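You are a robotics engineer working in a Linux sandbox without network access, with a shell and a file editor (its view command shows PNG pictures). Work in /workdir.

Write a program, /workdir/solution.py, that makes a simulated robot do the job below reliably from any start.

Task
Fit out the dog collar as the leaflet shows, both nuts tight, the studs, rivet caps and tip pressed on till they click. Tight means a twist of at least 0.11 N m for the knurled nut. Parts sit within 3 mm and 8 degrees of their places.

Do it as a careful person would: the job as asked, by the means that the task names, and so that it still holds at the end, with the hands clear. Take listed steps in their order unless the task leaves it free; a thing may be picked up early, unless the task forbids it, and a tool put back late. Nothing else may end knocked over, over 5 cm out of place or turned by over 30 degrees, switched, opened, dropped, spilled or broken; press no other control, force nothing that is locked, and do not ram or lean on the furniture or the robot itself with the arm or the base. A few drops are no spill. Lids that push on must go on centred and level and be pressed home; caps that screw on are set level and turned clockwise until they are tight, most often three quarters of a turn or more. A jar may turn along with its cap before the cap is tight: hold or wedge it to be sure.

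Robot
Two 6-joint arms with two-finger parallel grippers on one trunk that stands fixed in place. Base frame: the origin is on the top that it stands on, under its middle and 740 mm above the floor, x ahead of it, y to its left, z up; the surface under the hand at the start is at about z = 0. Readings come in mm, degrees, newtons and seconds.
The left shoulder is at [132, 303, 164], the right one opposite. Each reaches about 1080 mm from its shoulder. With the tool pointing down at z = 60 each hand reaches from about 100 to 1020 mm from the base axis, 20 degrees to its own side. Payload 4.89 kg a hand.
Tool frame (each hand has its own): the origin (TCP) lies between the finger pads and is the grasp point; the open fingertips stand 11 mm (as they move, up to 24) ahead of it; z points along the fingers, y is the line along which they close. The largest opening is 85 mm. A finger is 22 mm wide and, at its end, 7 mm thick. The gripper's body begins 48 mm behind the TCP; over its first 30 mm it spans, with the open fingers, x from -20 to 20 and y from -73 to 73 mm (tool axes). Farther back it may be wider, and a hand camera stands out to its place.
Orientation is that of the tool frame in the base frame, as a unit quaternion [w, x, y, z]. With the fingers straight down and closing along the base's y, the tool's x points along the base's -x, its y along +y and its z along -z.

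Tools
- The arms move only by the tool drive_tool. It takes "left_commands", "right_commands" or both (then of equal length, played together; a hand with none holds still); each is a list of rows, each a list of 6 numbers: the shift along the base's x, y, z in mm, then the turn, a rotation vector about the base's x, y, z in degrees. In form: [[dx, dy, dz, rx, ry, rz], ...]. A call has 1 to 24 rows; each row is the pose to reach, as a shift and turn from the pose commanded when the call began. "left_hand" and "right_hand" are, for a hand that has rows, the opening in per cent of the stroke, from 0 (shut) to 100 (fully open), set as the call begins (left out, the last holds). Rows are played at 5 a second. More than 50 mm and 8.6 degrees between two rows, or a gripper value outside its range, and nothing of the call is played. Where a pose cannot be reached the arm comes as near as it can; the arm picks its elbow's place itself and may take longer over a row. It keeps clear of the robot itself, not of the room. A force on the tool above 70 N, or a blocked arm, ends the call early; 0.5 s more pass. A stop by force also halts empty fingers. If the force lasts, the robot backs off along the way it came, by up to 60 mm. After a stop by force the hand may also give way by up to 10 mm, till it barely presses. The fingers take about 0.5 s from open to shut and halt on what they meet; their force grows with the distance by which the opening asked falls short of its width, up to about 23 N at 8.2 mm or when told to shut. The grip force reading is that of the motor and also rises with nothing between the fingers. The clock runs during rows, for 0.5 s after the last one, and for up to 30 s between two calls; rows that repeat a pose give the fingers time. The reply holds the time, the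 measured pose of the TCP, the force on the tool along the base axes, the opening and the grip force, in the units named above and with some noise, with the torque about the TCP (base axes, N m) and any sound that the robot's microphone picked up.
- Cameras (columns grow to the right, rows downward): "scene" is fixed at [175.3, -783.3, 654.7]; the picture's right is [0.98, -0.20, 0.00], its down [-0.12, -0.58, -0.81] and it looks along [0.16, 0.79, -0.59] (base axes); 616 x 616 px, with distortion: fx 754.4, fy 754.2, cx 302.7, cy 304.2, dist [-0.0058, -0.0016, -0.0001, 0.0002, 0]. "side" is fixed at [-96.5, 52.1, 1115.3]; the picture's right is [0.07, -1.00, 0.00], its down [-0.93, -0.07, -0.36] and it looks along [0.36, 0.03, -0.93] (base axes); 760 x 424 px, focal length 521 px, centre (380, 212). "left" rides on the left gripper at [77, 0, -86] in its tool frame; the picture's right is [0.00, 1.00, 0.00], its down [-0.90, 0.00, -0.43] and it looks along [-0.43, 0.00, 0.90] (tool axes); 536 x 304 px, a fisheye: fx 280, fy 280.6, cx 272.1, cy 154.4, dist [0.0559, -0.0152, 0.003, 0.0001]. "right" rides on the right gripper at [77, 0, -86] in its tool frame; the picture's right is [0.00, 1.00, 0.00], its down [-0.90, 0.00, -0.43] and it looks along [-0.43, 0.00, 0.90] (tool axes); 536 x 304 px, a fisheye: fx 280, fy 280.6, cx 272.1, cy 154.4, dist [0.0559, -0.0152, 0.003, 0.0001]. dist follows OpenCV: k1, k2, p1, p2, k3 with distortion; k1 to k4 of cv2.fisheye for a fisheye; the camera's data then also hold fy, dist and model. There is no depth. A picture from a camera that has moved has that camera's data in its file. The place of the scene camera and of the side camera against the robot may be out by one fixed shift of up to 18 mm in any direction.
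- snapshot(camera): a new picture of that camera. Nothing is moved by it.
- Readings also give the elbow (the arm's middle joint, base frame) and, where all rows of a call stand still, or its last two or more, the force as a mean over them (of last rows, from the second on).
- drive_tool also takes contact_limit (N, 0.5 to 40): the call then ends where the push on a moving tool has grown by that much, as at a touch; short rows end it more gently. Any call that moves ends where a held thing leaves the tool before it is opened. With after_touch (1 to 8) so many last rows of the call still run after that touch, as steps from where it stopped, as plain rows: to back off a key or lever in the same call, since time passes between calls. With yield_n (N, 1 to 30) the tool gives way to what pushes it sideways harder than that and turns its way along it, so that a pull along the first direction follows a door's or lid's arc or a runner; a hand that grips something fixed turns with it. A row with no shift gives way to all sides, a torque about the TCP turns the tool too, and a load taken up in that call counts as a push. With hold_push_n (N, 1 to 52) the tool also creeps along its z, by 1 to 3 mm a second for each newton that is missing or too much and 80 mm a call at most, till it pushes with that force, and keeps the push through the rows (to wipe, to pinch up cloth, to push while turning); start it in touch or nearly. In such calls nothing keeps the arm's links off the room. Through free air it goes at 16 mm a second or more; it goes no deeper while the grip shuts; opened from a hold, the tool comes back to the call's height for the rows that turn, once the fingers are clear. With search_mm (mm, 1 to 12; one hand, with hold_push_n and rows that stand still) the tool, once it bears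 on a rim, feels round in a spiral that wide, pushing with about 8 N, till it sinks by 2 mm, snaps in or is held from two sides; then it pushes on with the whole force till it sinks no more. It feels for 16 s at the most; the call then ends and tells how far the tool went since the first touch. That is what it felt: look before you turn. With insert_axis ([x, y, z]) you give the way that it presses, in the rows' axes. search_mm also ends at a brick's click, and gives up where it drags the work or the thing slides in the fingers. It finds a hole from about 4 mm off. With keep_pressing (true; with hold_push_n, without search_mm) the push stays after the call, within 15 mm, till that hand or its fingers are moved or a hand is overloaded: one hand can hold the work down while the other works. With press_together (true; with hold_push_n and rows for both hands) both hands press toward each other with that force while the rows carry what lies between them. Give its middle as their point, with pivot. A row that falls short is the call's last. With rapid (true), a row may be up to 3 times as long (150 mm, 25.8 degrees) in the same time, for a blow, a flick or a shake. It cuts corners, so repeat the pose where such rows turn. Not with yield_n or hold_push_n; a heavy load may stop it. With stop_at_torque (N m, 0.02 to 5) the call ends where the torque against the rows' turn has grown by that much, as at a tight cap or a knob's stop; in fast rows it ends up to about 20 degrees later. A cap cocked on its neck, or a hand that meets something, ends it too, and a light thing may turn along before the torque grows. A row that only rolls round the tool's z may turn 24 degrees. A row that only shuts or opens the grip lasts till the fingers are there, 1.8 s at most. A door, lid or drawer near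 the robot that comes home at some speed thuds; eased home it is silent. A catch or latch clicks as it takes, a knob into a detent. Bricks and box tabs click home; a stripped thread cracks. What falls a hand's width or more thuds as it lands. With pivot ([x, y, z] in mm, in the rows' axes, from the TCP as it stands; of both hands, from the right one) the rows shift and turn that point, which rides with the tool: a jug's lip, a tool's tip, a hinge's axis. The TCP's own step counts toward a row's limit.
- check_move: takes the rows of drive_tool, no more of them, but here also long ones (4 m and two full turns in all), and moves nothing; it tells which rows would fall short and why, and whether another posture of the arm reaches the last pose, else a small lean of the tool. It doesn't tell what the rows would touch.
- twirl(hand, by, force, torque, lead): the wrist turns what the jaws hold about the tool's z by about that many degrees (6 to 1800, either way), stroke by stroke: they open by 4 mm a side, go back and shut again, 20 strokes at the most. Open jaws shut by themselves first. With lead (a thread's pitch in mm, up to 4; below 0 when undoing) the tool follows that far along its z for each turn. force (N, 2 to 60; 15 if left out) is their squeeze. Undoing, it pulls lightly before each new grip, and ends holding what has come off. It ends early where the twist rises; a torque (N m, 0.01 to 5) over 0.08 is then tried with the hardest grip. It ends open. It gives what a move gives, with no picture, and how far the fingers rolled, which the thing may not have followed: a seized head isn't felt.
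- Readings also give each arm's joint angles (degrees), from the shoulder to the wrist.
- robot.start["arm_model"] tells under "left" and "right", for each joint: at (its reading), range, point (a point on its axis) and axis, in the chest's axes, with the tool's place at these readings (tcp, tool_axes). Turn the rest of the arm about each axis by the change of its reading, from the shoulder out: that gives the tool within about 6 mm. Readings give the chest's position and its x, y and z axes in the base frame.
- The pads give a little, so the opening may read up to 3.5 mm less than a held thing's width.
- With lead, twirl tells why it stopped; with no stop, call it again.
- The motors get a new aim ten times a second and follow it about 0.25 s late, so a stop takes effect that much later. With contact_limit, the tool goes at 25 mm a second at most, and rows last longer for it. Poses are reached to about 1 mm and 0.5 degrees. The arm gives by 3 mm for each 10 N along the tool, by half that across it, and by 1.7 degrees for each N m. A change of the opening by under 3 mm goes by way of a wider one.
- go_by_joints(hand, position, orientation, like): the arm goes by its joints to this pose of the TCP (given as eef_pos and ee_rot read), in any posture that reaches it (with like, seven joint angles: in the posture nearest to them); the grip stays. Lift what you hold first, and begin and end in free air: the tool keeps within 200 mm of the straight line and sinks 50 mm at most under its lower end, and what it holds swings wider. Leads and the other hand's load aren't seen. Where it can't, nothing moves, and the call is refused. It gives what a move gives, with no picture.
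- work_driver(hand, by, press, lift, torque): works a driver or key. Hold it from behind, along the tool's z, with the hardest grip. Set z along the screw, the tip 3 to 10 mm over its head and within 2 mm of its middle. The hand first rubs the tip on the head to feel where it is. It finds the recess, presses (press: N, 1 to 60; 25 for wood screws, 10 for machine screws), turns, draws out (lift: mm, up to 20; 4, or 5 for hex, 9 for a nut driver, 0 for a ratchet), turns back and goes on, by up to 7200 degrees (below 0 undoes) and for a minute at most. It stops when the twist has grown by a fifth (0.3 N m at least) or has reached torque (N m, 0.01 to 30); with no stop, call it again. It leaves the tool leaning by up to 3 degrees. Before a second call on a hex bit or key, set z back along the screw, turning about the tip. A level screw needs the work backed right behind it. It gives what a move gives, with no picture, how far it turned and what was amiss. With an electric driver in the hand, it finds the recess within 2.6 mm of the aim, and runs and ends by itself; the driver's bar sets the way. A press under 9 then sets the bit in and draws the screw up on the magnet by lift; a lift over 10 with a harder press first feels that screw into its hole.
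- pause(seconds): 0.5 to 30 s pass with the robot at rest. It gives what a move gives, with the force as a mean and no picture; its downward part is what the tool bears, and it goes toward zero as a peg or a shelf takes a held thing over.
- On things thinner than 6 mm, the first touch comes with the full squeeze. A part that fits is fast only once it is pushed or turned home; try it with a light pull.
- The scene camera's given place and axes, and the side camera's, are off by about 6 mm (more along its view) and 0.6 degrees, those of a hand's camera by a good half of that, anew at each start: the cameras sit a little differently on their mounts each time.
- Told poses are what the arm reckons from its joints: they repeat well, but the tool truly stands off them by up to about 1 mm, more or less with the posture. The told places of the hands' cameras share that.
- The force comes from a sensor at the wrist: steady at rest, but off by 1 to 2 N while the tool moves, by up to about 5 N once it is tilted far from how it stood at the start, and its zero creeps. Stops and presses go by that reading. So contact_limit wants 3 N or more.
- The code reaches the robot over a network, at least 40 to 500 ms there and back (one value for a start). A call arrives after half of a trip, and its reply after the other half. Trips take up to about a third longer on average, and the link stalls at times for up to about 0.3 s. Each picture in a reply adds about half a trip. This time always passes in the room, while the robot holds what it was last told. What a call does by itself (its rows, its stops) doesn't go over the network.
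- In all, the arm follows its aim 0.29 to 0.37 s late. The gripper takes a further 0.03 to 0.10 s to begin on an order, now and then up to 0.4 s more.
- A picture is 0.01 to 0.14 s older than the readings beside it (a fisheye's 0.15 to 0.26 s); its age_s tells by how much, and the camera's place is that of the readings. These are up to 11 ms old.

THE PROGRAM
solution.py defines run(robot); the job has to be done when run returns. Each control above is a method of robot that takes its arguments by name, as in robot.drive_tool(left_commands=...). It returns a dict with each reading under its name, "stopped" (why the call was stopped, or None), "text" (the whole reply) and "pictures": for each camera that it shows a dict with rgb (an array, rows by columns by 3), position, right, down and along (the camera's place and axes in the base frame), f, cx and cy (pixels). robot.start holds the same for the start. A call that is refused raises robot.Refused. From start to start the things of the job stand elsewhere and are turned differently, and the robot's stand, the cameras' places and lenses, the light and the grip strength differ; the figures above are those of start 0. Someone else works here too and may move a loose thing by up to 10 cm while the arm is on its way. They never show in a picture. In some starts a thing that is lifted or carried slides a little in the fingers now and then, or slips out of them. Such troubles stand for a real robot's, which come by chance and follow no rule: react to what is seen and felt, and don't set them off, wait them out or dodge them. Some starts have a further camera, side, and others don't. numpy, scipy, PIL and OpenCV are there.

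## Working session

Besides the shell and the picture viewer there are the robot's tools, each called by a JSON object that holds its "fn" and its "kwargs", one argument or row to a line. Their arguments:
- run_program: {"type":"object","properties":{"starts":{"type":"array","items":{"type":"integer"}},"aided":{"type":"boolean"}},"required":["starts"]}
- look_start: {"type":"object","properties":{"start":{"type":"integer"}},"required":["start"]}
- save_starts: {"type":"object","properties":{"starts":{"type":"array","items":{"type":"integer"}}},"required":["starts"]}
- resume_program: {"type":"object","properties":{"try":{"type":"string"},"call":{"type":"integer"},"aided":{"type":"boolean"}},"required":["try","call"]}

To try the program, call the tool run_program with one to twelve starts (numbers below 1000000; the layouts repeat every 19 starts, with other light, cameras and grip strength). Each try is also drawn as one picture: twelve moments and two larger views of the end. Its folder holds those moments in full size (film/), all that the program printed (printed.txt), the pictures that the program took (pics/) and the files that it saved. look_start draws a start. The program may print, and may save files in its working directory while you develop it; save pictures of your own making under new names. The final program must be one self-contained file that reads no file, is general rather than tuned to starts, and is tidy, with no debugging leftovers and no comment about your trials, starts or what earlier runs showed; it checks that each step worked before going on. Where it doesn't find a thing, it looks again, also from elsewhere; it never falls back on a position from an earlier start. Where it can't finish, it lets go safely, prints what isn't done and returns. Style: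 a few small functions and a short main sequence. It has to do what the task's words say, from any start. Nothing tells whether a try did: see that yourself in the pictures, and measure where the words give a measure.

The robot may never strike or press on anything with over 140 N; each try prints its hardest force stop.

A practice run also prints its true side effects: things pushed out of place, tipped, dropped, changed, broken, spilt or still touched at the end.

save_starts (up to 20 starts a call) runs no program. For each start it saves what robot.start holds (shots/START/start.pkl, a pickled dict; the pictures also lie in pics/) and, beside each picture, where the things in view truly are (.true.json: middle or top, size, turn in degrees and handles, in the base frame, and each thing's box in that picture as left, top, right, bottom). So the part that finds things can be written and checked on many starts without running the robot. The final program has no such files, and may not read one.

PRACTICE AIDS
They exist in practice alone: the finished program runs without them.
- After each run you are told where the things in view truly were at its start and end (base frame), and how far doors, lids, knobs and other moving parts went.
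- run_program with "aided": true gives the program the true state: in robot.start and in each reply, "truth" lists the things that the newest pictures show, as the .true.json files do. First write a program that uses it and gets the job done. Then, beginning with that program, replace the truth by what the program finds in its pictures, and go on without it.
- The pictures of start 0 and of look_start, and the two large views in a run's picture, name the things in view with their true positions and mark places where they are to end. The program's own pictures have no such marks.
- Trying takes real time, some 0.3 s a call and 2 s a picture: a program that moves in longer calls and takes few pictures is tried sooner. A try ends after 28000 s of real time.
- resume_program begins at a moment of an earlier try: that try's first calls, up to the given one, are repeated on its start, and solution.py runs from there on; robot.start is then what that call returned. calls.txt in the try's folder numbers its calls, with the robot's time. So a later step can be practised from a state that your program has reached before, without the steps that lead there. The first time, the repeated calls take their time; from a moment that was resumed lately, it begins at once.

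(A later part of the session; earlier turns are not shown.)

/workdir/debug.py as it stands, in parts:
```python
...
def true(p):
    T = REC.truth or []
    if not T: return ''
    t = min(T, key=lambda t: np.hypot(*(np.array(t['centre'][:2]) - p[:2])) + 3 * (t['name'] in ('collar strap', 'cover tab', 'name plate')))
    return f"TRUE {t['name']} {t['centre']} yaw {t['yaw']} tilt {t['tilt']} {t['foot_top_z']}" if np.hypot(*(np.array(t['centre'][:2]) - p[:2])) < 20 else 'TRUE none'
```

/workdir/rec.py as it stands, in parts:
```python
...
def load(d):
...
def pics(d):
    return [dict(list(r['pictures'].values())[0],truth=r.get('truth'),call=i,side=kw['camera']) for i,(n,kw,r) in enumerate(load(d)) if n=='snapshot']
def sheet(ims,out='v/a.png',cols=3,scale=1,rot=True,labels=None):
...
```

```bash
cd /workdir && cat motion.py debug.py
```

```text
def attitude(yaw, pitch=0.0):
    """Tool axes with the fingers down, pitched about their closing line, then turned about z."""
    return frame(yaw, 180 + pitch)


def raised(pose, z):
    return np.r_[pose[:2], max(pose[2], z), pose[3:]]


class Hand:
    """One arm. A pose is (x, y, z, yaw, pitch), with the yaw counted through whole turns."""

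    def __init__(self, robot, side):
        self.robot, self.side = robot, side
        self.sign = 1 if side == "left" else -1
        self.base = np.array(robot.start["arm_model"][side]["point"][0][:2])
        self.mount = np.zeros(6)
        self.read(robot.start)
        self.aim, self.aim_axes = self.pose, self.axes

    def read(self, reply):
        self.axes = Rotation.from_quat(np.roll(reply[self.side + "_ee_rot"], -1)).as_matrix()
        joints = reply[self.side + "_joint angles"]
        yaw = nearest(np.degrees(np.arctan2(-self.axes[0, 1], self.axes[1, 1])), self.sign * (joints[6] - joints[0]))
        pitch = np.degrees(np.arctan2(self.axes[2, 0], -self.axes[2, 2]))
        self.pose = np.r_[reply[self.side + "_eef_pos"], yaw, pitch]
        self.width = reply[self.side + "_width"]
        self.push = reply[self.side + "_force"][2]
        self.twist = reply[self.side + "_moment"][2]
        return reply

    def steps(self, way, mm, degrees):
        poses, last = [], self.aim
        for pose in np.array(way, float):
            change = pose - last
            count = np.ceil(max(np.linalg.norm(change[:3]) / mm, np.hypot(*change[3:]) / degrees) - 1e-6)
            poses += list(np.linspace(last, pose, int(count) + 1)[1:])
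            last = pose
        return poses + [last]

    def rows(self, poses):
        rows = []
        for pose in poses:
            turn = Rotation.from_matrix(attitude(*pose[3:]) @ self.aim_axes.T).as_rotvec(degrees=True)
            if turn[2] * (pose[3] - self.aim[3]) < -90 ** 2:
                turn *= 1 - 360 / np.linalg.norm(turn)
            rows.append(np.round([*(pose[:3] - self.aim[:3]), *turn], 4).tolist())
        return {self.side + "_commands": rows}

    def glide(self, way, width=None, mm=45, degrees=7.2, **options):
        """Drive through these poses in straight lines; returns the last reply."""
        poses = self.steps(way, mm, degrees)
        if width is not None:
            options[self.side + "_hand"] = min(100.0, width / 0.85)
        for first in range(0, len(poses), 24):
            part = poses[first:first + 24]
            reply = self.read(self.robot.drive_tool(**self.rows(part), **options))
            self.aim, self.aim_axes = part[-1], attitude(*part[-1][3:])
            if reply["stopped"] or "out of reach" in reply["text"]:
                break
        miss = np.r_[(self.pose - self.aim)[:3], 0, 0]
        self.aim = self.aim + miss * np.where(np.abs(miss) > 1.2, 1, 0.3)
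        if np.abs(self.axes - self.aim_axes).max() > np.radians(1):
            self.aim, self.aim_axes = np.r_[self.aim[:3], self.pose[3:]], self.axes
        return reply

    def grip(self, width):
        return self.glide([self.aim], width)

    def reaches(self, way):
        return "every row is in reach" in self.robot.check_move(**self.rows(self.steps(way, 1000, 60)))["text"]

    def look(self):
        return View(self.robot.snapshot(camera=self.side)["pictures"][self.side], self.mount, self.width)

    def park(self):
        """Turn the arm about its base to the back, drawn in and high."""
        self.glide([raised(self.aim, HIGH)])
        x, y = self.aim[:2] - self.base
        bearings = np.linspace(np.degrees(np.arctan2(y, x)), -128 * self.sign, 7)
        radii, heights = (np.interp(range(7), [0, 3], ends) for ends in ([np.hypot(x, y), 220], [self.aim[2], 540]))
        yaws = np.linspace(self.aim[3], -90 * self.sign, 7)
        self.glide([[*(self.base + radius * frame(bearing)[:2, 0]), z, yaw, 0]
                    for bearing, radius, z, yaw in zip(bearings, radii, heights, yaws)])


import pickle as _pk, time as _tm, traceback as _tb
def note(*a):
    def f(x):
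        if isinstance(x, (np.ndarray, list, tuple)) and len(x) and isinstance(np.ravel(x)[0], (float, np.floating)): return np.round(np.array(x, float), 2).tolist()
        return round(float(x), 2) if isinstance(x, (float, np.floating)) else x
    print(*map(f, a), file=open('log.txt', 'a'))
class _Rec:
    def __init__(s, robot):
        s.robot = robot; s.start = robot.start; s.Refused = robot.Refused; s.n = 0; s.pics = 0; s.truth = None
        s.f = open('rec.pkl', 'wb'); s.keep('start', {}, robot.start)
    def keep(s, name, kw, r):
        r = dict(r); r['pictures'] = {k: {**p, 'rgb': cv2.imencode('.png', p['rgb'])[1]} for k, p in (r.get('pictures') or {}).items()}
        _pk.dump((name, kw, r), s.f); s.f.flush()
    def __getattr__(s, name):
        def call(**kw):
            r = getattr(s.robot, name)(**kw); s.n += 1; s.keep(name, kw, r)
            if r.get('truth'): s.truth = r['truth']
            side = 'left' if any(k.startswith('left') for k in kw) or 'left' in kw.values() else 'right'
            if name == 'snapshot': s.pics += 1; note(f'  #{s.n} picture {s.pics - 1}'); return r
            extra = ' / '.join(l for l in r['text'].split('\n') if l.strip() and not l.startswith(('clock', 'left_', 'right_', 'chest', 'left joints', 'right joints', 'head pan')))
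            if name == 'check_move': s.why = extra; return r
            j = r[side + '_joint angles']; rows = kw.get(side + '_commands', [])
            note(f'  #{s.n} {r["clock"]} {name if name != "drive_tool" else len(rows)} {side[0]}', r[side + '_eef_pos'], round((j[6] - j[0]) * (1 if side == 'left' else -1)), 'F', r[side + '_force'], 'Mz', r[side + '_moment'][2], 'w', r[side + '_width'], r[side + '_grasp_force'], extra[:130])
            return r
        return call
_run = run
def run(robot):
    global REC
    REC = _Rec(robot); t = _tm.time()
    try: _run(REC)
    except Exception: note(_tb.format_exc()); print(_tb.format_exc()[-600:])
    print('real', round(_tm.time() - t), 'from', _tm.strftime('%H:%M:%S', _tm.gmtime(t)))
def true(p):
    T = REC.truth or []
    if not T: return ''
    t = min(T, key=lambda t: np.hypot(*(np.array(t['centre'][:2]) - p[:2])) + 3 * (t['name'] in ('collar strap', 'cover tab', 'name plate')))
    return f"TRUE {t['name']} {t['centre']} yaw {t['yaw']} tilt {t['tilt']} {t['foot_top_z']}" if np.hypot(*(np.array(t['centre'][:2]) - p[:2])) < 20 else 'TRUE none'
```

```bash
cd /workdir && cat job.py
```

```text
STEPS = [(BUCKLE, -239, 17), (RING, -129, 17), (TAB, -183, 21.5), (NUT, -205, 32), (NUT, -161, 32),
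         (PLATE, 30, 17), (CAP, -2, 20), (CAP, 62, 20), (TEAL, -95, 17), (CONE, -63, 17), (RED, -31, 17),
         (RED, 91, 17), (CONE, 123, 17), (TEAL, 155, 17), (TIP, 250, 17)]
LOOKOUTS = np.array([(390, 330, 250, 0, 5), (390, 100, 250, 0, 5), (390, -150, 250, 0, 5), (390, -400, 250, 0, 5),
                     (330, -520, 250, 0, 45), (330, -310, 250, 0, 45), (320, -110, 250, 0, 42),
                     (320, 100, 250, 0, 42), (320, 300, 250, 0, 42)], float)
CARRY = 72.0
YAWS = (-115, 145)
MARGIN = 9.0


class Mishap(Exception):
    """A step did not go as planned."""


def apart(pose, other):
    return np.hypot(pose[0] - other[0], pose[1] - other[1])


def backed(pose, distance):
    """The tool pose drawn back along the fingers."""
    return np.r_[pose[:3] - distance * attitude(*pose[3:])[:, 2], pose[3:]]


def lift(z):
    return np.array([0, 0, z, 0, 0])


@dataclass
class Lead:
    """A place where a part was seen."""
    score: float
    kind: Kind
    pose: np.ndarray


@dataclass
class Hold:
    """How a part sits in the hand."""
    kind: Kind
    offset: np.ndarray  # its origin in the tool frame
    turn: float         # its yaw less the tool's
    level: float        # the tool's pitch at which it is level

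    def tool_pose(self, origin, yaw, lean=0.0):
        pitch = self.level + lean * np.cos(np.radians(self.turn))
        return np.r_[origin[:3] - attitude(yaw, pitch) @ self.offset, yaw, pitch]


class Bench:
    """The hand at work, the strap with what is fitted to it, and the places where loose parts were seen."""

    def __init__(self, hand):
        self.hand, self.model, self.leads = hand, list(STRAP), []
        self.strap = np.array([390.0, 0, 0, -90, 0])

    def route(self, pose):
        """A way that keeps in front of the leaflet and away from the robot's own columns."""
        start, end = raised(self.hand.aim, CARRY), raised(pose, CARRY)
        low = 240 if min(start[1], end[1]) > -150 else 330
        lane = [np.r_[np.clip(p[0], low, max(low, self.strap[0])), p[1:]] for p in (start, end)]
        return [start, *(lane if apart(start, end) > 60 else []), end, pose]

    def go(self, pose, width=None):
        reply = self.hand.glide(self.route(pose), width)
        if reply["stopped"]:
            raise Mishap(reply["stopped"])

    def look_from(self, pose, width=None):
        self.go(pose, width)
        return self.hand.look()

    def along(self, pose):
        """The place in the strap's own frame."""
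        return (pose[:3] - self.strap[:3]) @ frame(self.strap[3])

    def spot(self, u, z, strap=None):
        strap = self.strap if strap is None else strap
        return np.r_[place(np.array([u, 0, z]), strap), strap[3], 0]


def find_strap(bench):
    """Find the strap from high up; returns the picture that shows it."""
    for y in (20, -200, 220):
        view = bench.look_from(np.array([390, y, HIGH, 0, 10]), 85)
        fits = [align([view], STRAP, pose, [20, 20, 0, 3, 0], (6, 4, 3, 2))
                for _, pose in sightings([view], [view.focus], 350, JIG, 0)]
        pose, share = max(fits, key=lambda fit: fit[1])
        if share > 0.56:
            bench.strap = np.r_[pose[:3], nearest(pose[3], 0), 0]
            return view
    raise Mishap("the strap was not found")


def calibrate(bench, far):
    """Fit the strap's place and the camera's mount to far views and to near views from three sides."""
    near = [bench.look_from(np.r_[bench.spot(-150, CARRY)[:3], yaw, 0]) for yaw in (0, -90, 90)]
    for views, reaches in ((far + near[:1], (6, 4, 3)), (far + near, (16, 12, 9, 7, 5, 3, 2, 1.5, 1.5))):
        bench.strap, share = align(views, STRAP, bench.strap, [8, 8, 0, 1, 0], reaches, [4, 4, 6, 0.4, 0.4, 0.4])
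    note("CALIB", bench.strap, share, bench.hand.mount)  # dev
    if share < 0.6:
        raise Mishap("the camera could not be calibrated on the strap")


def identify(views, middles, reach, kinds, rests=None):
    """Leads for parts of these kinds; of several at one place only the best is kept."""
    leads = []
    for kind in kinds:
        for rest in rests or kind.rests[:1]:
            found = sightings(views, middles, reach, kind, rest)
            for score, pose in found:
                again = [other for other, where in found if apart(pose, where) < 5][1:] or [0.5 * score]
                leads.append(Lead(0.7 * score + 0.3 * again[0] if len(views) > 1 else score, kind, pose))
    kept = []
    for lead in sorted(leads, key=lambda lead: -lead.score):
        if all(apart(lead.pose, other.pose) > max(lead.kind.radius, other.kind.radius, 12) * 0.8 for other in kept):
            kept.append(lead)
    return [lead for lead in kept if lead.score > lead.kind.least * (0.7 if reach > 100 else 1)]


def lookalikes(kind):
    return [other for other in PARTS if abs(other.radius - kind.radius) < 5]


def note_leads(bench, leads):
    """Remember the leads that lie on the free table, those among the other job's things last."""
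    for lead in leads:
        u, v, _ = bench.along(lead.pose)
        if lead.pose[0] < bench.strap[0] + 230 and (abs(u) > 315 or abs(v) > 40):
            lead.score *= 0.5 if u < -430 else 1
            bench.leads.append(lead)


def survey(bench):
    far = [find_strap(bench)]
    views = [bench.look_from(pose) for pose in LOOKOUTS]
    calibrate(bench, far + views[:4])
    note_leads(bench, identify(views, [view.focus for view in views], 270, PARTS))
    for lead in [l for l in bench.leads if l.score > l.kind.least]: note("LEAD", lead.kind.name, lead.score, lead.pose, true(lead.pose))  # dev


def leads_for(bench, kind):
    """Yield places to try for a part of this kind, best first, looking round again when they run out."""
    def remembered():
        while leads := [lead for lead in bench.leads if lead.kind is kind]:
            best = max(leads, key=lambda lead: lead.score)
            bench.leads = [lead for lead in bench.leads if lead is not best]
            yield best.pose

    yield from remembered()
    here = bench.hand.aim
    for pose in sorted(LOOKOUTS, key=lambda pose: apart(here, pose - [4 * pose[4] - 60, 0, 0, 0, 0])):
        view = bench.look_from(pose, 85)
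        leads = identify([view], [view.focus], 300, lookalikes(kind), kind.rests)
        note_leads(bench, [lead for lead in leads if lead.kind is kind])
        yield from remembered()


def locate(view, kind, guess):
    """The part's exact pose if the close view shows it near the guess."""
    for lead in identify([view], [guess], 12, lookalikes(kind), [guess[2]]):
        if lead.kind is kind:
            pose, share = align([view], kind.solids, lead.pose, [2, 2, 0, 4 * bool(kind.period), 0])
            note("LOCATE", kind.name, lead.score, share, pose, true(pose))  # dev
            if kind.colour == "wire" or share > 0.3:
                return lead.pose if kind.colour == "wire" else pose
    raise Mishap(f"no {kind.name} is there")


def grasp_pose(kind, pose, yaw, tilt, width):
    """The tool pose that grips the part; tilted fingers take it near their lower corner."""
    pitch = tilt + pose[4] * np.cos(np.radians(pose[3] - yaw))
    axes = attitude(yaw, pitch)
    shift = 11 - min(11, 1 + 1.3 / np.tan(np.radians(tilt + 1e-3)))
    tips = place(np.array(kind.grip, float), pose) + shift * axes[:, 0]
    tips[2] = max(tips[2], (0.9 if tilt else 0.3) + 11 * abs(axes[2, 0]))
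    return np.r_[tips - finger_length(width) * axes[:, 2], yaw, pitch]


def crowding(view, kind, pose):
    """A function that tells what share of the room that the fingers need at a tool pose is not bare table."""
    taken = np.where(view.free, 1 - view.materials["table"], 0.3).astype(np.float32)
    own = view.project(place(np.vstack(kind.solids) * (1.25, 1.25, 1.1), pose))
    cv2.fillConvexPoly(taken, np.int32(own[hull(own)]), 0)

    def share(grasp, width):
        x, y = np.meshgrid(np.linspace(-14, 14, 15), np.linspace(2, MARGIN / 2 + 11, 10) + width / 2)
        tips = np.dstack([np.r_[x, x], np.r_[y, -y], np.full((20, 15), finger_length(width))])
        points = (tips @ attitude(*grasp[3:]).T + grasp[:3]) * (1, 1, 0) + (0, 0, 5)
        return np.mean(view.sample(taken, view.project(points)) > 0.5)
    return share


def plan_grasp(bench, kind, pose, view=None):
    """The cheapest (tool pose, width, tilt) that the arm reaches and that leaves room for the fingers."""
    hand, options = bench.hand, []
    room = crowding(view, kind, pose) if view and not kind.period else lambda *_: 0
    behind = pose[0] > bench.strap[0]
    for turn in range(-450, 451, 90 if kind.colour == "wire" else 180) if kind.period else range(-105, 145, 15):
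        crosswise = bool(kind.period) and (turn + 450) % 180 == 0 and kind.colour == "wire"
        yaw = pose[3] + turn + (90 if kind.period and kind.colour != "wire" else 0) if kind.period else turn
        width = np.ptp(kind.face[0][:, 0]) if crosswise else kind.width
        for tilt in (0, 15, 25, 35, 45) if YAWS[0] <= yaw <= YAWS[1] else ():
            grasp = grasp_pose(kind, pose, yaw, tilt, width)
            if apart(backed(grasp, 260), hand.base) > 225 and not (behind and tilt):
                cost = 300 * room(grasp, width) + tilt + 50 * crosswise + abs(yaw) * (0.1 if behind else 0.02)
                options.append((cost, grasp, width, tilt))
    for _, grasp, width, tilt in sorted(options, key=lambda option: option[0]):
        if hand.reaches(bench.route(backed(grasp, 95)) + [grasp]):
            note("PLAN", grasp, width, tilt, "cost", _)  # dev
            return grasp, width, tilt
    raise Mishap(f"the {kind.name} is out of reach")


def pick(bench, kind, guess):
    """Take up the part near the guess; returns its hold and whether it can be seated like that."""
    hand = bench.hand
    hand.grip(kind.width + MARGIN)
    grasp, width, tilt = plan_grasp(bench, kind, guess)
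    view = bench.look_from(backed(grasp, 95))
    pose = locate(view, kind, guess)
    grasp, width, tilt = plan_grasp(bench, kind, pose, view)
    bench.go(backed(grasp, 95), width + MARGIN)
    hand.glide([backed(grasp, 28)], mm=20)
    pose = locate(hand.look(), kind, pose)
    yaw = nearest(pose[3], grasp[3], 90) if kind.period else grasp[3]
    grasp = grasp_pose(kind, pose, yaw, tilt, width)
    hand.glide([backed(grasp, 24), backed(grasp, 4), grasp], mm=4, contact_limit=5)
    if hand.pose[2] > grasp[2] + 2:
        hand.glide([backed(grasp, 40)])
        raise Mishap("the fingers met something")
    hand.grip(0)
    if not -3.5 < hand.width - width < 1.5:
        hand.grip(width + MARGIN)
        raise Mishap(f"the {kind.name} was missed")
    offset = (pose[:3] - hand.pose[:3]) @ hand.axes * (1, 0, 1)
    turn = nearest(pose[3] - yaw, 0) if kind.period else 0
    hand.glide([hand.aim + lift(20)], mm=10)
    return Hold(kind, offset, turn, tilt), width == kind.width and (not tilt or kind.snaps and not kind.period)


def free_place(bench, kind):
    """A bare piece of table in front of the strap, with room for the part and the fingers."""
    x, y = np.meshgrid(np.arange(90.0, bench.strap[0], 2), np.arange(-260.0, 300, 2))
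    grid = np.dstack([x, y, np.full_like(x, 3)])
    handy = (x > 160) & (np.hypot(x - 60, np.abs(y) - 420) > 280)
    for side in (-60, 120, -160):
        view = bench.look_from(np.array([300, side, 250, 0, max(bench.hand.aim[4], 10)]))
        pixels = view.project(grid)
        bare = (view.sample(view.materials["table"], pixels) > 0.4) & (view.sample(view.free, pixels) > 0)
        room = 2 * cv2.distanceTransform(np.pad(np.uint8(bare), 1), cv2.DIST_L2, 5)[1:-1, 1:-1] * handy
        if room.max() > max(kind.radius + 6, kind.width / 2 + 20):
            return grid.reshape(-1, 3)[room.argmax()]
    raise Mishap("there is no room to put the part down")


def put_down(bench, hold):
    """Set the held part on the table and remember where."""
    hand, kind = bench.hand, hold.kind
    origin = np.r_[free_place(bench, kind)[:2], kind.rests[-1]]
    pose = hold.tool_pose(origin, 0, kind.lean)
    bench.go(pose + lift(15))
    hand.glide([pose + lift(-2)], mm=1.5, contact_limit=3)
    hand.grip(hand.width + MARGIN)
    bench.leads.append(Lead(2, kind, np.r_[origin, hold.turn, kind.lean]))


def fetch(bench, kind):
    """Find a part of this kind and take it up in a grip that suits its seat."""
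    for _, guess in zip(range(8), leads_for(bench, kind)):
        try:
            hold, ready = pick(bench, kind, guess)
        except Mishap as mishap:
            note("PICK FAILED", mishap)  # dev
            continue
        if ready:
            return hold
        put_down(bench, hold)
    raise Mishap(f"no {kind.name} could be taken up")


def measure_hold(view, hold, yaw):
    """Where the picture shows the held part, and where it should be."""
    kind = hold.kind
    due = np.r_[view.tcp + view.tool_axes @ hold.offset, yaw + hold.turn, 0]
    score, pose = sightings([view], [due], 8, kind, due[2], 1, [due[3]])[0]
    pose[4] = 0
    fit, share = align([view], kind.solids, due, [1.5, 1.5, 0, bool(kind.period), 0])
    fit2, share2 = align([view], kind.solids, pose, [1.5, 1.5, 0, bool(kind.period), 0])
    note("HELD", kind.name, "sight", score, (pose - due)[:3] @ frame(yaw), "fit", share, (fit - due)[:3] @ frame(yaw), "fit2", share2, (fit2 - due)[:3] @ frame(yaw), due, true(due))  # dev
    return (pose if kind.colour == "wire" else fit if share > share2 - 0.05 else fit2), due


def aim_at_seat(bench, hold, u, z):
    """Carry the part over its seat; returns the tool pose that seats it, from one picture of both."""
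    kind = hold.kind
    yaw = nearest(bench.strap[3] - hold.turn, 0) if kind.period else YAWS[1] - 10 if kind is NUT else 90
    view = bench.look_from(hold.tool_pose(bench.spot(u, 42), yaw))
    part, due = measure_hold(view, hold, yaw)
    if apart(part, due) > 2:
        put_down(bench, hold)
        raise Mishap(f"the {kind.name} has slid in the fingers")
    view.hide(place(np.vstack(kind.solids), part))
    strap, share = align([view], bench.model, bench.strap, [1.5, 1.5, 1, 0.2, 0.1])
    note("STRAP", share, (bench.spot(u, z, strap) - bench.spot(u, z)))  # dev
    return np.r_[view.tcp + (bench.spot(u, z, strap) - part)[:3], yaw, hold.level]


def lower(hand, pose, depth, force, step=1.3):
    """Go down to this depth under the pose or till the part bears; tells whether a snap was heard."""
    return "snap" in hand.glide([pose + lift(-depth)], mm=step, contact_limit=force)["text"]


def tighten(hand):
    """Turn the nut down stroke by stroke till it is tight."""
    top = hand.aim.copy()
    for stroke in range(14):
        start = top + lift(-0.8 * min(stroke * 250 / 360, 6))
        if stroke:
            hand.grip(NUT.width + 8)
            hand.glide([np.r_[hand.aim[:3], top[3:]]], degrees=23)
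            hand.glide([start])
            hand.grip(0)
        idle = hand.twist
        reply = hand.glide([hand.aim - [0, 0, 0, 250, 0]], degrees=23, stop_at_torque=0.13)
        note("STROKE", stroke, idle, hand.twist, true(hand.pose))  # dev
        if stroke >= 7 and (reply["stopped"] or hand.twist - idle > 0.07):
            break
    hand.grip(NUT.width + 8)
    hand.glide([np.r_[hand.aim[:3], 90, 0]], degrees=23)
    hand.look(); note("OPEN", hand.twist, true(hand.pose))  # dev
    hand.grip(0)
    for k in range(10):
        hand.glide([hand.aim - [0, 0, 0, 12, 0]], degrees=6)
        hand.read(hand.robot.pause(seconds=0.6))
        hand.look(); note("TWIST", k, hand.twist, hand.push, true(hand.pose))  # dev
        if hand.twist > 0.19:
            break


def seat(bench, hold, u, z):
    """Set the held part on its seat, make it fast and let go."""
    hand, kind = bench.hand, hold.kind
    for _ in range(3):
        pose = aim_at_seat(bench, hold, u, z)
        hand.glide([np.r_[pose[:2], hand.aim[2], pose[3:]], pose + lift(min(12, 40 - z))], mm=4)
        snapped = lower(hand, pose, 1.5, 4)
        note("LOWERED", hand.pose - pose, hand.push, snapped)  # dev
        if hand.pose[2] < pose[2] + 2.8:
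            break
    else:
        put_down(bench, hold)
        raise Mishap(f"the {kind.name} does not go on")
    if kind.snaps:
        snapped = lower(hand, pose, 5, 10) or snapped
        note("PRESSED", hand.pose - pose, hand.push, snapped)  # dev
    if kind is NUT:
        tighten(hand)
    hand.grip(kind.width + MARGIN)
    return snapped or not kind.snaps


def inspect(bench, kind, u, z):
    """Check in a picture that the part sits in its place, and add it to the strap's model."""
    bench.hand.glide([bench.hand.aim + lift(10)], mm=5)
    view = bench.look_from(backed(bench.hand.aim, 40))
    due = bench.spot(u, z - 4.6 * (kind is NUT))
    score, pose = sightings([view], [due], 8, kind, due[2], 1, list(due[3] + np.arange(-12, 13, 2)) if kind.period else None)[0]
    pose[4] = 0
    fit, share = align([view], kind.solids, pose, [1.5, 1.5, 0, 2 * bool(kind.period), 0])
    note("SEATED", kind.name, score, pose - due, share, fit - due, due, true(due))  # dev
    local = np.r_[bench.along(fit), fit[3] - bench.strap[3], 0]
    bench.model += [place(solid, local) for solid in kind.solids]


def run(robot):
    Hand(robot, "left").park()
    bench = Bench(Hand(robot, "right"))
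    bench.hand.glide([raised(bench.hand.aim, HIGH)])
    survey(bench)
    for kind, u, z in STEPS:
        for _ in range(3):
            try:
                note("=====", kind.name, u)  # dev
                fast = seat(bench, fetch(bench, kind), u, z)
                inspect(bench, kind, u, z)
                if not fast: print("no snap", kind.name)
                break
            except Mishap as mishap:
                note("MISHAP", mishap); print(kind.name, mishap)  # dev
                for t in REC.truth or []: note('   ', t)  # dev
    bench.go(np.array([330, 0, 250, 0, 0.0]))
```

```bash
cd /workdir && ls runs | tail -8; for s in 19 6; do echo "--- $s"; awk '/===== strap tip/{f=1} f' runs/016_start$s/log.txt | grep -vE "^    \{" | head -60 | cut -c1-220; done
```

```text
014_start8
015_start0
015_start16
015_start17
016_start17
016_start18
016_start19
016_start6
--- 19
===== strap tip 250
  #472 788.2 1 r [344.9, -105.0, 93.6] 90 F [0.1, 0.0, -0.7] Mz -0.02 w 47.6 0.0 
PLAN [251.58, -102.68, 25.76, 29.33, -11.0] 38 0 cost 0.59
  #474 791.5 11 r [235.9, -111.6, 118.9] 30 F [1.2, 0.3, 0.2] Mz -0.02 w 47.6 0.0 
  #475 picture 92
LOCATE strap tip 0.92 0.95 [251.95, -101.99, 4.0, 211.02, 11.0] TRUE strap tip [248.0, -104.0, 5.0] yaw -149.0 tilt 11 [-4.0, 14.0]
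PLAN [252.69, -101.55, 25.76, 31.02, -11.0] 38 0 cost 0.62
  #477 794.0 2 r [237.0, -110.4, 118.9] 31 F [0.9, -0.1, -0.9] Mz -0.02 w 47.6 0.1 
  #478 795.8 5 r [248.4, -104.5, 53.3] 31 F [0.3, -0.3, 0.9] Mz 0.02 w 47.6 0.1 
  #479 picture 93
LOCATE strap tip 0.77 0.67 [251.94, -101.68, 4.0, 210.75, 11.0] TRUE strap tip [248.0, -104.0, 5.0] yaw -149.0 tilt 11 [-4.0, 14.0]
  #480 801.4 9 r [252.5, -101.4, 25.9] 31 F [0.1, -0.2, 0.0] Mz 0.0 w 47.6 0.0 
  #481 803.2 1 r [252.3, -101.6, 26.1] 31 F [0.5, 0.4, 0.6] Mz -0.01 w 38.1 36.6 
  #482 804.7 3 r [252.3, -101.4, 45.9] 31 F [1.3, 0.1, -1.0] Mz 0.0 w 38.1 37.0 
  #483 808.6 15 r [345.6, -194.7, 63.5] 90 F [0.2, 0.1, 0.7] Mz 0.0 w 38.1 36.7 
  #484 picture 94
HELD strap tip sight 0.15 [-0.37, 0.0, 0.0] fit 0.58 [-0.06, 0.01, 0.0] fit2 0.57 [-0.06, 0.0, 0.0] [345.76, -199.38, 41.84, -89.97, 0.0] TRUE strap tip [345.0, -204.0, 44.0] yaw -90.0 tilt 0 [38.0, 50.0]
STRAP 0.76 [0.44, -0.95, 0.22, -0.02, 0.0]
  #485 811.2 6 r [345.6, -195.4, 50.6] 90 F [-0.2, -0.2, -0.7] Mz 0.01 w 38.1 36.8 
  #486 813.8 12 r [345.6, -195.3, 43.0] 90 F [0.1, -0.5, -1.3] Mz 0.0 w 38.1 37.1 stopped in row 9 (right hand): the force on the tool changed by as much as was asked; the commanded pose now lies on the row's lin
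LOWERED [0.04, 0.21, 4.17, -0.03, 0.41] -1.3 False
  #487 815.4 4 r [345.4, -194.9, 64.3] 90 F [0.6, 0.3, -1.0] Mz -0.01 w 38.1 36.5 
  #488 picture 95
HELD strap tip sight 0.15 [-0.37, 0.0, 0.0] fit 0.59 [-0.06, -0.02, 0.0] fit2 0.58 [-0.06, -0.03, 0.0] [345.46, -199.78, 42.24, -89.97, 0.0] TRUE strap tip [345.0, -204.0, 44.0] yaw -90.0 tilt 0 [38.0, 50.0]
STRAP 0.73 [0.62, -0.86, 0.15, 0.04, 0.0]
  #489 818.0 6 r [345.1, -195.1, 51.2] 90 F [0.7, -0.2, 0.4] Mz 0.01 w 38.1 36.5 
  #490 820.5 12 r [345.4, -195.3, 42.9] 90 F [-0.2, 0.5, -1.1] Mz 0.0 w 38.1 36.6 stopped in row 9 (right hand): the force on the tool changed by as much as was asked; the commanded pose now lies on the row's lin
LOWERED [-0.31, 0.12, 4.14, -0.03, 0.41] -1.1 False
  #491 822.3 4 r [345.1, -195.1, 64.4] 90 F [-0.9, 0.4, 0.3] Mz 0.01 w 38.1 35.7 
  #492 picture 96
HELD strap tip sight 0.15 [-0.37, 0.0, 0.0] fit 0.57 [-0.05, -0.04, 0.0] fit2 0.57 [-0.05, -0.05, 0.0] [345.22, -199.55, 42.56, -89.97, 0.0] TRUE strap tip [345.0, -204.0, 45.0] yaw -90.0 tilt 0 [39.0, 51.0]
STRAP 0.72 [0.28, -0.74, -0.05, -0.01, 0.0]
  #493 824.9 6 r [344.9, -195.0, 51.0] 90 F [0.6, -0.1, 0.5] Mz 0.0 w 38.1 36.7 
  #494 827.5 12 r [345.1, -195.1, 43.1] 90 F [0.2, 0.7, -0.5] Mz 0.0 w 38.1 36.6 stopped in row 9 (right hand): the force on the tool changed by as much as was asked; the commanded pose now lies on the row's lin
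LOWERED [-0.25, 0.21, 4.54, -0.03, 0.41] -0.5 False
  #495 831.7 17 r [300.2, -60.0, 250.0] 1 F [-0.7, -0.2, -0.5] Mz -0.03 w 38.1 36.4 
  #496 picture 97
  #497 834.6 8 r [222.2, 47.8, 41.2] 0 F [1.2, 0.3, -0.4] Mz 0.02 w 38.1 36.0 
  #498 837.8 13 r [222.3, 48.0, 27.6] 0 F [1.0, -0.1, 0.2] Mz 0.0 w 38.1 36.6 stopped in row 12 (right hand): the force on the tool changed by as much as was asked; the commanded pose now lies on the row's li
  #499 839.0 1 r [222.3, 48.0, 27.5] 0 F [1.0, 0.0, 0.2] Mz -0.01 w 47.3 0.0 
MISHAP the strap tip does not go on
===== strap tip 250
  #500 840.1 1 r [222.3, 48.0, 27.5] 0 F [0.9, -0.3, -0.4] Mz -0.01 w 47.3 0.0 
PLAN [222.86, 48.0, 25.76, 0.0, -11.0] 38 0 cost 0.0
  #502 842.0 4 r [204.6, 47.4, 118.8] 0 F [0.4, -0.5, -1.6] Mz 0.0 w 47.3 0.1 
  #503 picture 98
LOCATE strap tip 0.91 0.95 [222.43, 48.3, 4.0, 179.98, 11.0] TRUE strap tip [218.0, 48.0, 5.0] yaw 180.0 tilt 11 [-4.0, 14.0]
PLAN [223.29, 48.3, 25.76, -0.02, -11.0] 38 0 cost 0.0
  #505 844.6 2 r [206.0, 48.3, 119.6] 0 F [0.5, -0.1, -0.8] Mz 0.0 w 47.3 0.1 
  #506 846.4 5 r [217.4, 48.3, 52.9] 0 F [0.5, -0.3, -0.3] Mz 0.01 w 47.3 0.1 
  #507 picture 99
LOCATE strap tip 0.76 0.64 [222.0, 48.17, 4.0, 179.93, 11.0] TRUE strap tip [218.0, 48.0, 5.0] yaw 180.0 tilt 11 [-4.0, 14.0]
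  #508 851.6 8 r [222.6, 48.7, 25.7] 0 F [-0.2, 0.3, 0.1] Mz 0.0 w 47.3 0.1 
  #509 853.5 1 r [222.6, 48.7, 25.8] 0 F [0.1, -0.5, 0.4] Mz 0.03 w 38.1 36.3 
  #510 854.9 3 r [222.5, 48.6, 45.9] 0 F [0.7, 0.1, -1.4] Mz -0.02 w 38.1 36.5 
  #511 859.9 20 r [345.4, -195.3, 63.5] 90 F [0.4, 0.2, -0.6] Mz 0.01 w 38.1 36.9 
  #512 picture 100
HELD strap tip sight 0.15 [0.0, 0.0, 0.0] fit 0.55 [0.15, -0.13, 0.0] fit2 0.55 [0.15, -0.13, 0.0] [345.6, -199.55, 41.83, -89.97, 0.0] TRUE strap tip [345.0, -204.0, 44.0] yaw -90.0 tilt 0 [38.0, 50.0]
STRAP 0.69 [0.23, -0.68, 0.06, 0.02, 0.0]
  #513 862.4 6 r [345.0, -195.2, 50.1] 90 F [-0.4, 0.4, -0.2] Mz -0.02 w 38.1 36.8 
--- 6
===== strap tip 250
  #543 811.5 1 r [394.7, -392.2, 93.6] 90 F [0.0, 0.6, 0.4] Mz -0.02 w 46.8 0.0 
PLAN [169.43, -512.63, 26.14, -36.17, 26.0] 38 15 cost 15.72
  #545 817.0 22 r [203.4, -536.9, 111.2] -39 F [0.4, 0.7, -0.5] Mz 0.03 w 46.8 0.0 
  #546 picture 91
LOCATE strap tip 0.95 0.89 [168.14, -511.35, 4.0, 319.47, 11.0] TRUE strap tip [171.0, -514.0, 5.0] yaw -41.0 tilt 11 [-4.0, 14.0]
PLAN [168.24, -511.43, 26.14, -40.53, 26.0] 38 15 cost 15.81
  #548 819.4 2 r [200.4, -538.1, 111.2] -43 F [-0.4, 0.3, 0.0] Mz -0.02 w 46.8 0.0 
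  #549 821.3 5 r [177.6, -519.8, 51.4] -43 F [-0.1, 0.6, 0.1] Mz 0.01 w 46.8 0.0 
  #550 picture 92
LOCATE strap tip 0.93 0.61 [168.32, -511.59, 4.0, 319.47, 11.0] TRUE strap tip [171.0, -514.0, 5.0] yaw -41.0 tilt 11 [-4.0, 14.0]
  #551 825.4 8 r [168.0, -511.8, 26.9] -43 F [-0.3, 0.8, 0.9] Mz 0.01 w 46.8 0.1 
  #552 827.2 1 r [168.1, -511.9, 26.4] -44 F [-0.1, 1.0, 0.0] Mz 0.03 w 37.9 24.9 
  #553 828.7 3 r [168.2, -511.9, 46.1] -44 F [-0.2, 0.6, -0.6] Mz -0.02 w 37.9 24.9 
  #554 833.1 18 r [300.4, -60.0, 250.1] 2 F [0.4, 0.6, 0.4] Mz 0.02 w 37.9 24.2 
  #555 picture 93
  #556 836.6 11 r [191.3, 145.6, 41.3] 3 F [-0.7, 1.1, -0.3] Mz 0.06 w 37.9 24.8 
  #557 839.9 13 r [191.7, 146.4, 26.5] 3 F [-1.2, 0.8, 0.8] Mz 0.03 w 37.9 24.5 stopped in row 13 (right hand): the force on the tool changed by as much as was asked; the commanded pose now lies on the row's li
  #558 841.4 1 r [191.7, 146.4, 26.5] 3 F [-1.1, 0.9, 0.4] Mz 0.04 w 47.2 0.0 
  #559 842.5 1 r [191.7, 146.4, 26.5] 3 F [-1.0, 0.8, 0.7] Mz 0.03 w 47.2 0.0 
PLAN [191.14, 146.0, 25.76, 0.0, 11.0] 38 0 cost 0.0
  #561 844.8 6 r [209.1, 146.5, 119.0] 0 F [-0.1, 0.2, 0.4] Mz -0.03 w 47.2 0.0 
  #562 picture 94
LOCATE strap tip 0.92 0.77 [191.39, 147.07, 4.0, -0.56, 11.0] TRUE strap tip [196.0, 146.0, 5.0] yaw -1.0 tilt 11 [-4.0, 14.0]
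PLAN [190.53, 147.07, 25.76, -0.56, 11.0] 38 0 cost 0.01
  #564 847.2 2 r [208.3, 147.0, 119.0] 0 F [-0.4, 0.7, 0.1] Mz -0.02 w 47.2 0.1 
  #565 849.0 5 r [196.0, 147.0, 53.4] 0 F [-0.2, 0.3, 0.6] Mz 0.0 w 47.2 0.1 
  #566 picture 95
LOCATE strap tip 0.9 0.66 [191.71, 146.77, 4.0, 359.79, 11.0] TRUE strap tip [196.0, 146.0, 5.0] yaw -1.0 tilt 11 [-4.0, 14.0]
  #567 853.6 9 r [190.6, 146.7, 25.4] 0 F [-0.2, -0.1, 1.2] Mz -0.02 w 47.2 0.0 
  #568 855.5 1 r [190.6, 146.4, 25.5] 0 F [-0.6, -0.2, 0.6] Mz -0.02 w 37.9 24.9 
  #569 856.9 3 r [190.8, 146.7, 45.2] 0 F [-0.1, 0.1, 0.0] Mz -0.02 w 37.9 25.2 
  #570 862.4 23 r [395.5, -493.8, 63.0] -90 F [-0.1, 0.3, 0.9] Mz 0.0 w 37.9 24.9 
  #571 picture 96
HELD strap tip sight 0.19 [-0.55, 0.18, 0.0] fit 0.42 [-0.19, -0.43, 0.0] fit2 0.4 [-0.21, -0.32, 0.0] [395.75, -498.52, 42.07, -89.92, 0.0] TRUE strap tip [396.0, -502.0, 44.0] yaw -90.0 tilt 0 [38.0, 50.0]
STRAP 0.78 [-0.14, -0.09, -0.65, -0.03, 0.0]
  #572 865.0 6 r [395.2, -495.4, 49.7] -90 F [-0.1, 0.1, 0.3] Mz -0.01 w 37.9 25.2 
  #573 867.2 12 r [395.3, -494.6, 43.2] -90 F [0.4, 0.4, 0.9] Mz 0.0 w 37.9 24.3 stopped in row 7 (right hand): the force on the tool changed by as much as was asked; the commanded pose now lies on the row's lin
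LOWERED [-0.18, 0.1, 5.93, -0.24, 0.49] 0.9 False
  #574 868.9 4 r [395.4, -494.1, 63.5] -90 F [0.4, 0.1, 0.7] Mz 0.0 w 37.9 24.8 
  #575 picture 97
HELD strap tip sight 0.19 [-0.55, 0.18, 0.0] fit 0.47 [-0.09, -0.49, 0.0] fit2 0.4 [-0.17, -0.31, 0.0] [395.63, -498.61, 42.56, -89.92, 0.0] TRUE strap tip [395.0, -502.0, 44.0] yaw -90.0 tilt 0 [38.0, 50.0]
STRAP 0.77 [-0.15, 0.51, -0.59, -0.03, 0.0]
  #576 871.6 6 r [395.5, -494.2, 49.5] -90 F [0.0, 0.4, 1.0] Mz 0.0 w 37.9 24.7 
  #577 873.6 12 r [395.3, -494.9, 44.9] -90 F [-0.5, -0.4, 0.5] Mz -0.02 w 37.9 24.7 stopped in row 6 (right hand): the force on the tool changed by as much as was asked; the commanded pose now lies on the row's lin
LOWERED [-0.23, -0.9, 7.57, -0.24, 0.49] 0.5 False
  #578 875.2 4 r [395.7, -493.6, 63.2] -90 F [0.2, -0.1, 1.1] Mz -0.01 w 37.9 24.4 
  #579 picture 98
HELD strap tip sight 0.19 [-0.55, 0.18, 0.0] fit 0.4 [-0.19, -0.36, 0.0] fit2 0.44 [-0.21, -0.3, 0.0] [396.05, -498.21, 42.16, -89.92, 0.0] TRUE strap tip [396.0, -502.0, 44.0] yaw -90.0 tilt 0 [38.0, 50.0]
STRAP 0.74 [-0.06, 0.5, -0.86, -0.01, 0.0]
  #580 877.9 6 r [394.7, -493.6, 49.2] -90 F [-0.4, 0.5, 0.9] Mz -0.01 w 37.9 24.9 
  #581 879.9 12 r [395.2, -494.7, 44.7] -90 F [0.0, -1.0, 0.5] Mz -0.01 w 37.9 24.3 stopped in row 6 (right hand): the force on the tool changed by as much as was asked; the commanded pose now lies on the row's lin
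LOWERED [-0.3, -0.6, 7.64, -0.24, 0.49] 0.5 False
  #582 884.1 17 r [299.8, -60.1, 250.4] 0 F [-0.7, 1.1, 0.5] Mz 0.02 w 37.9 25.2 
  #583 picture 99
  #584 887.4 10 r [216.7, 138.1, 40.8] 0 F [-0.1, 0.7, 0.2] Mz 0.01 w 37.9 24.7 
  #585 890.4 13 r [217.1, 138.2, 27.7] 0 F [-0.2, -0.2, 1.0] Mz -0.01 w 37.9 24.9 stopped in row 11 (right hand): the force on the tool changed by as much as was asked; the commanded pose now lies on the row's li
  #586 891.7 1 r [217.1, 138.2, 27.6] 0 F [-0.1, 0.1, 0.5] Mz -0.01 w 47.2 0.1 
MISHAP the strap tip does not go on
===== strap tip 250
```

```bash
cd /workdir && cat rec.py vt.py; ls runs/016_start19 runs/016_start19/pics | head -30; ls start0 start0/pics; cat start0/pics/000_scene.true.json 2>/dev/null | head -c 1500; ls shots | head -30
```

```text
import pickle,cv2,numpy as np,glob
def load(d):
    if '/' not in str(d): d=sorted(glob.glob(f'runs/*_start{d}'))[-1]
    out=[]; f=open(d+'/rec.pkl','rb')
    while True:
        try: n,kw,r=pickle.load(f)
        except (EOFError,pickle.UnpicklingError): break
        for p in r['pictures'].values(): p['rgb']=cv2.imdecode(p['rgb'],1)
        out.append((n,kw,r))
    return out
def pics(d):
    return [dict(list(r['pictures'].values())[0],truth=r.get('truth'),call=i,side=kw['camera']) for i,(n,kw,r) in enumerate(load(d)) if n=='snapshot']
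def sheet(ims,out='v/a.png',cols=3,scale=1,rot=True,labels=None):
    ims=[cv2.resize(np.ascontiguousarray(i[::-1,::-1] if rot else i),None,fx=scale,fy=scale,interpolation=cv2.INTER_CUBIC) for i in ims]
    h=max(i.shape[0] for i in ims); w=max(i.shape[1] for i in ims)
    W=np.zeros((h*((len(ims)+cols-1)//cols),w*cols,3),np.uint8)
    for k,i in enumerate(ims):
        if i.ndim==2: i=np.dstack([i]*3)
        cv2.putText(i,str(labels[k] if labels else k),(3,12),0,.45,(255,255,0)); W[k//cols*h:k//cols*h+i.shape[0],k%cols*w:k%cols*w+i.shape[1]]=i
    cv2.imwrite(out,W[...,::-1])
from rec import *
import importlib,sys
from vision import *
def draw(view,solids,pose,scale=3,im=None,col=(0,255,255)):
    if im is None: im=cv2.resize(view.rgb,None,fx=scale,fy=scale,interpolation=cv2.INTER_CUBIC)
    pts,_=outline(solids,(view.eye-pose[:3])@frame(*pose[3:5]))
    for p in view.project(place(pts,pose)):
        x,y=int(round((p[0]+.5)*scale-.5)),int(round((p[1]+.5)*scale-.5))
        if 0<=x<im.shape[1] and 0<=y<im.shape[0]: im[y:y+2,x:x+2]=col
    return im
def planview(view,pose,z,w,h,res,grid=5):
    u,v=np.meshgrid(np.arange(-w/2,w/2,res),np.arange(-h/2,h/2,res))
    im=view.sample(view.rgb,view.project(place(np.stack([u,-v,np.full_like(u,z)],-1),pose)))
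    for k in np.arange(-200,200,grid):
        for l in np.arange(-200,200,grid):
            x,y=int(round((k+w/2)/res)),int(round((l+h/2)/res))
            if 0<=x<im.shape[1] and 0<=y<im.shape[0]: im[y:y+2,x:x+2]=(255,0,255) if k==0 or l==0 else (0,255,255)
    return im
runs/016_start19:
calls.txt
film
film.png
log.txt
pics
printed.txt
rec.pkl
solution.py

runs/016_start19/pics:
000_left.json
000_left.png
000_right.json
000_right.png
000_scene.json
000_scene.png
000_side.json
000_side.png
007_right.json
007_right.png
010_right.json
010_right.png
012_right.json
012_right.png
015_right.json
015_right.png
017_right.json
017_right.png
020_right.json
start0:
pics

start0/pics:
000_left.json
000_left.png
000_right.json
000_right.png
000_scene.json
000_scene.png
000_side.json
000_side.png
0
1
10
11
12
13
14
15
16
17
18
19
2
3
38
4
5
57
6
7
8
9
```

```bash
cd /workdir && python3 -c "
from rec import *
P=pics('runs/016_start19'); Q=pics('runs/016_start6')
def crop(p): return p['rgb'][40:304,130:410]
sheet([crop(P[92]),crop(P[93]),crop(P[94]),crop(Q[94]),crop(Q[95]),crop(Q[96])],'v/a.png',3,2.2)
"
```

```text
(no output)
```

View /workdir/v/a.png

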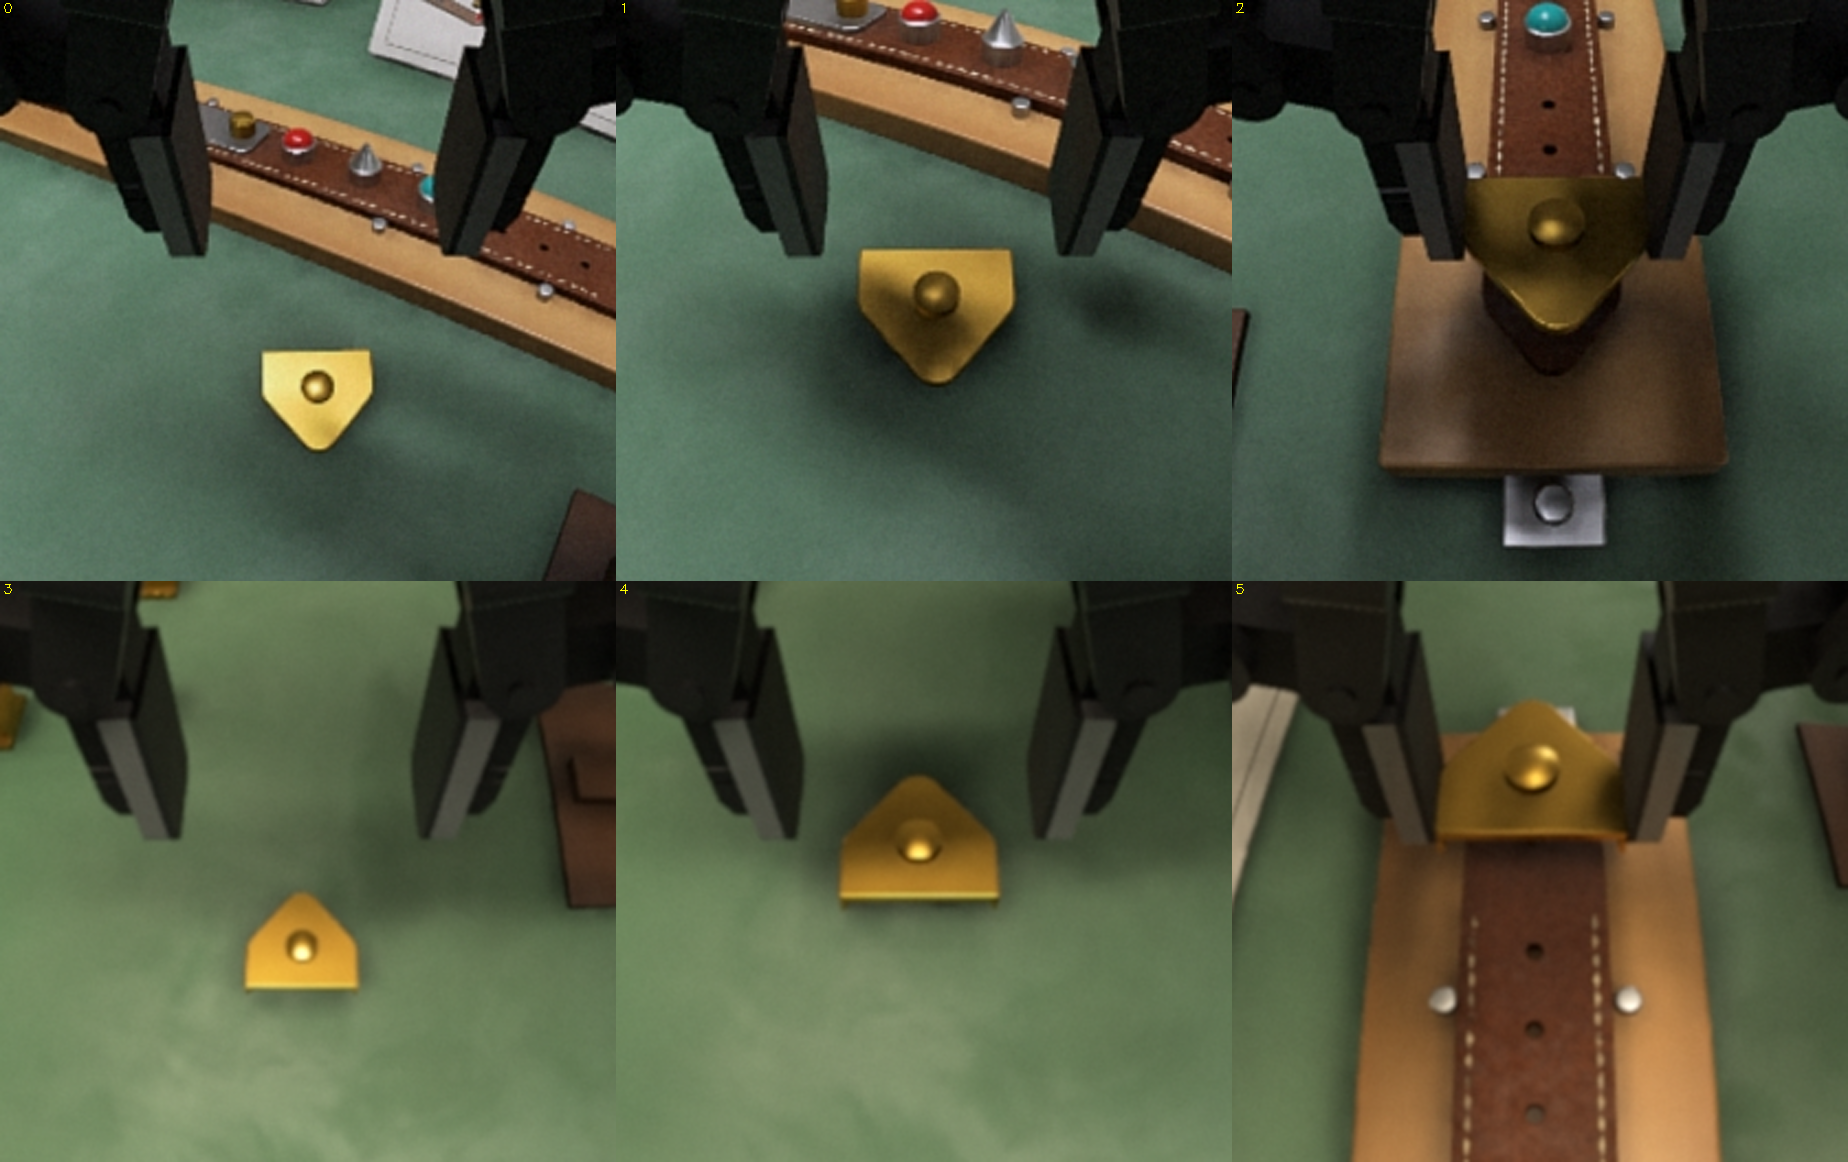

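```bash
cd /workdir && python3 -c "
import json,glob
for f in glob.glob('shots/0/pics/*scene*.true.json')+glob.glob('shots/0/*scene*.true.json'):
    for t in json.load(open(f)): print({k:v for k,v in t.items() if k!='box'})
" | cut -c1-260; grep -n "stopped in row 9" runs/016_start19/calls.txt | tail -2; python3 -c "
from rec import *
L=load('runs/016_start19')
for n,kw,r in L:
    if n=='drive_tool' and abs(r['clock']-813.8)<0.05: print(kw, r['text'])
"
```

```text
{'right_commands': [[-0.0011, -0.0029, -1.2211, 0.0, 0.0, 0.0], [-0.0021, -0.0059, -2.4422, 0.0, 0.0, 0.0], [-0.0032, -0.0088, -3.6632, 0.0, 0.0, 0.0], [-0.0042, -0.0117, -4.8843, 0.0, 0.0, 0.0], [-0.0053, -0.0146, -6.1054, 0.0, 0.0, 0.0], [-0.0063, -0.0176, -7.3265, 0.0, 0.0, 0.0], [-0.0074, -0.0205, -8.5476, 0.0, 0.0, 0.0], [-0.0085, -0.0234, -9.7687, 0.0, 0.0, 0.0], [-0.0095, -0.0263, -10.9897, 0.0, 0.0, 0.0], [-0.0106, -0.0293, -12.2108, 0.0, 0.0, 0.0], [-0.0116, -0.0322, -13.4319, 0.0, 0.0, 0.0], [-0.0116, -0.0322, -13.4319, 0.0, 0.0, 0.0]], 'contact_limit': 4} clock: 813.8
left_eef_pos: [-75.8, 246.3, 539.8]
left_ee_rot: [-0.001, 0.707, 0.707, 0.0]
left_force: [-0.2, -0.4, -0.4]
left_moment: [0.06, -0.03, 0.03]
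left_width: 85.2
left_grasp_force: 0.0
left_joint angles: [90.5, -31.5, 0.0, 80.8, 49.2, 89.9, 0.5]
left_elbow: [55.0, 642.1, 526.2]
right_eef_pos: [345.6, -195.3, 43.0]
right_ee_rot: [0.003, 0.707, -0.707, 0.002]
right_force: [0.1, -0.5, -1.3]
right_moment: [0.08, 0.04, 0.0]
right_width: 38.1
right_grasp_force: 37.1
right_joint angles: [16.8, -1.2, 0.0, 141.9, 140.5, 90.4, -73.1]
right_elbow: [49.9, -415.9, 589.0]
right joints allow a turn about the tool's z of: [240.0, -100.0]
chest position: [0.1, 0.1, 163.9]
chest axes: [[1.0, 0.0, 0.0], [0.0, 1.0, 0.0], [0.0, 0.0, 1.0]]
stopped in row 9 (right hand): the force on the tool changed by as much as was asked; the commanded pose now lies on the row's line, as far along as the tool gotTraceback (most recent call last):
  File "<string>", line 4, in <module>
    for t in json.load(open(f)): print({k:v for k,v in t.items() if k!='box'})
                                                       ^^^^^^^
AttributeError: 'str' object has no attribute 'items'
```

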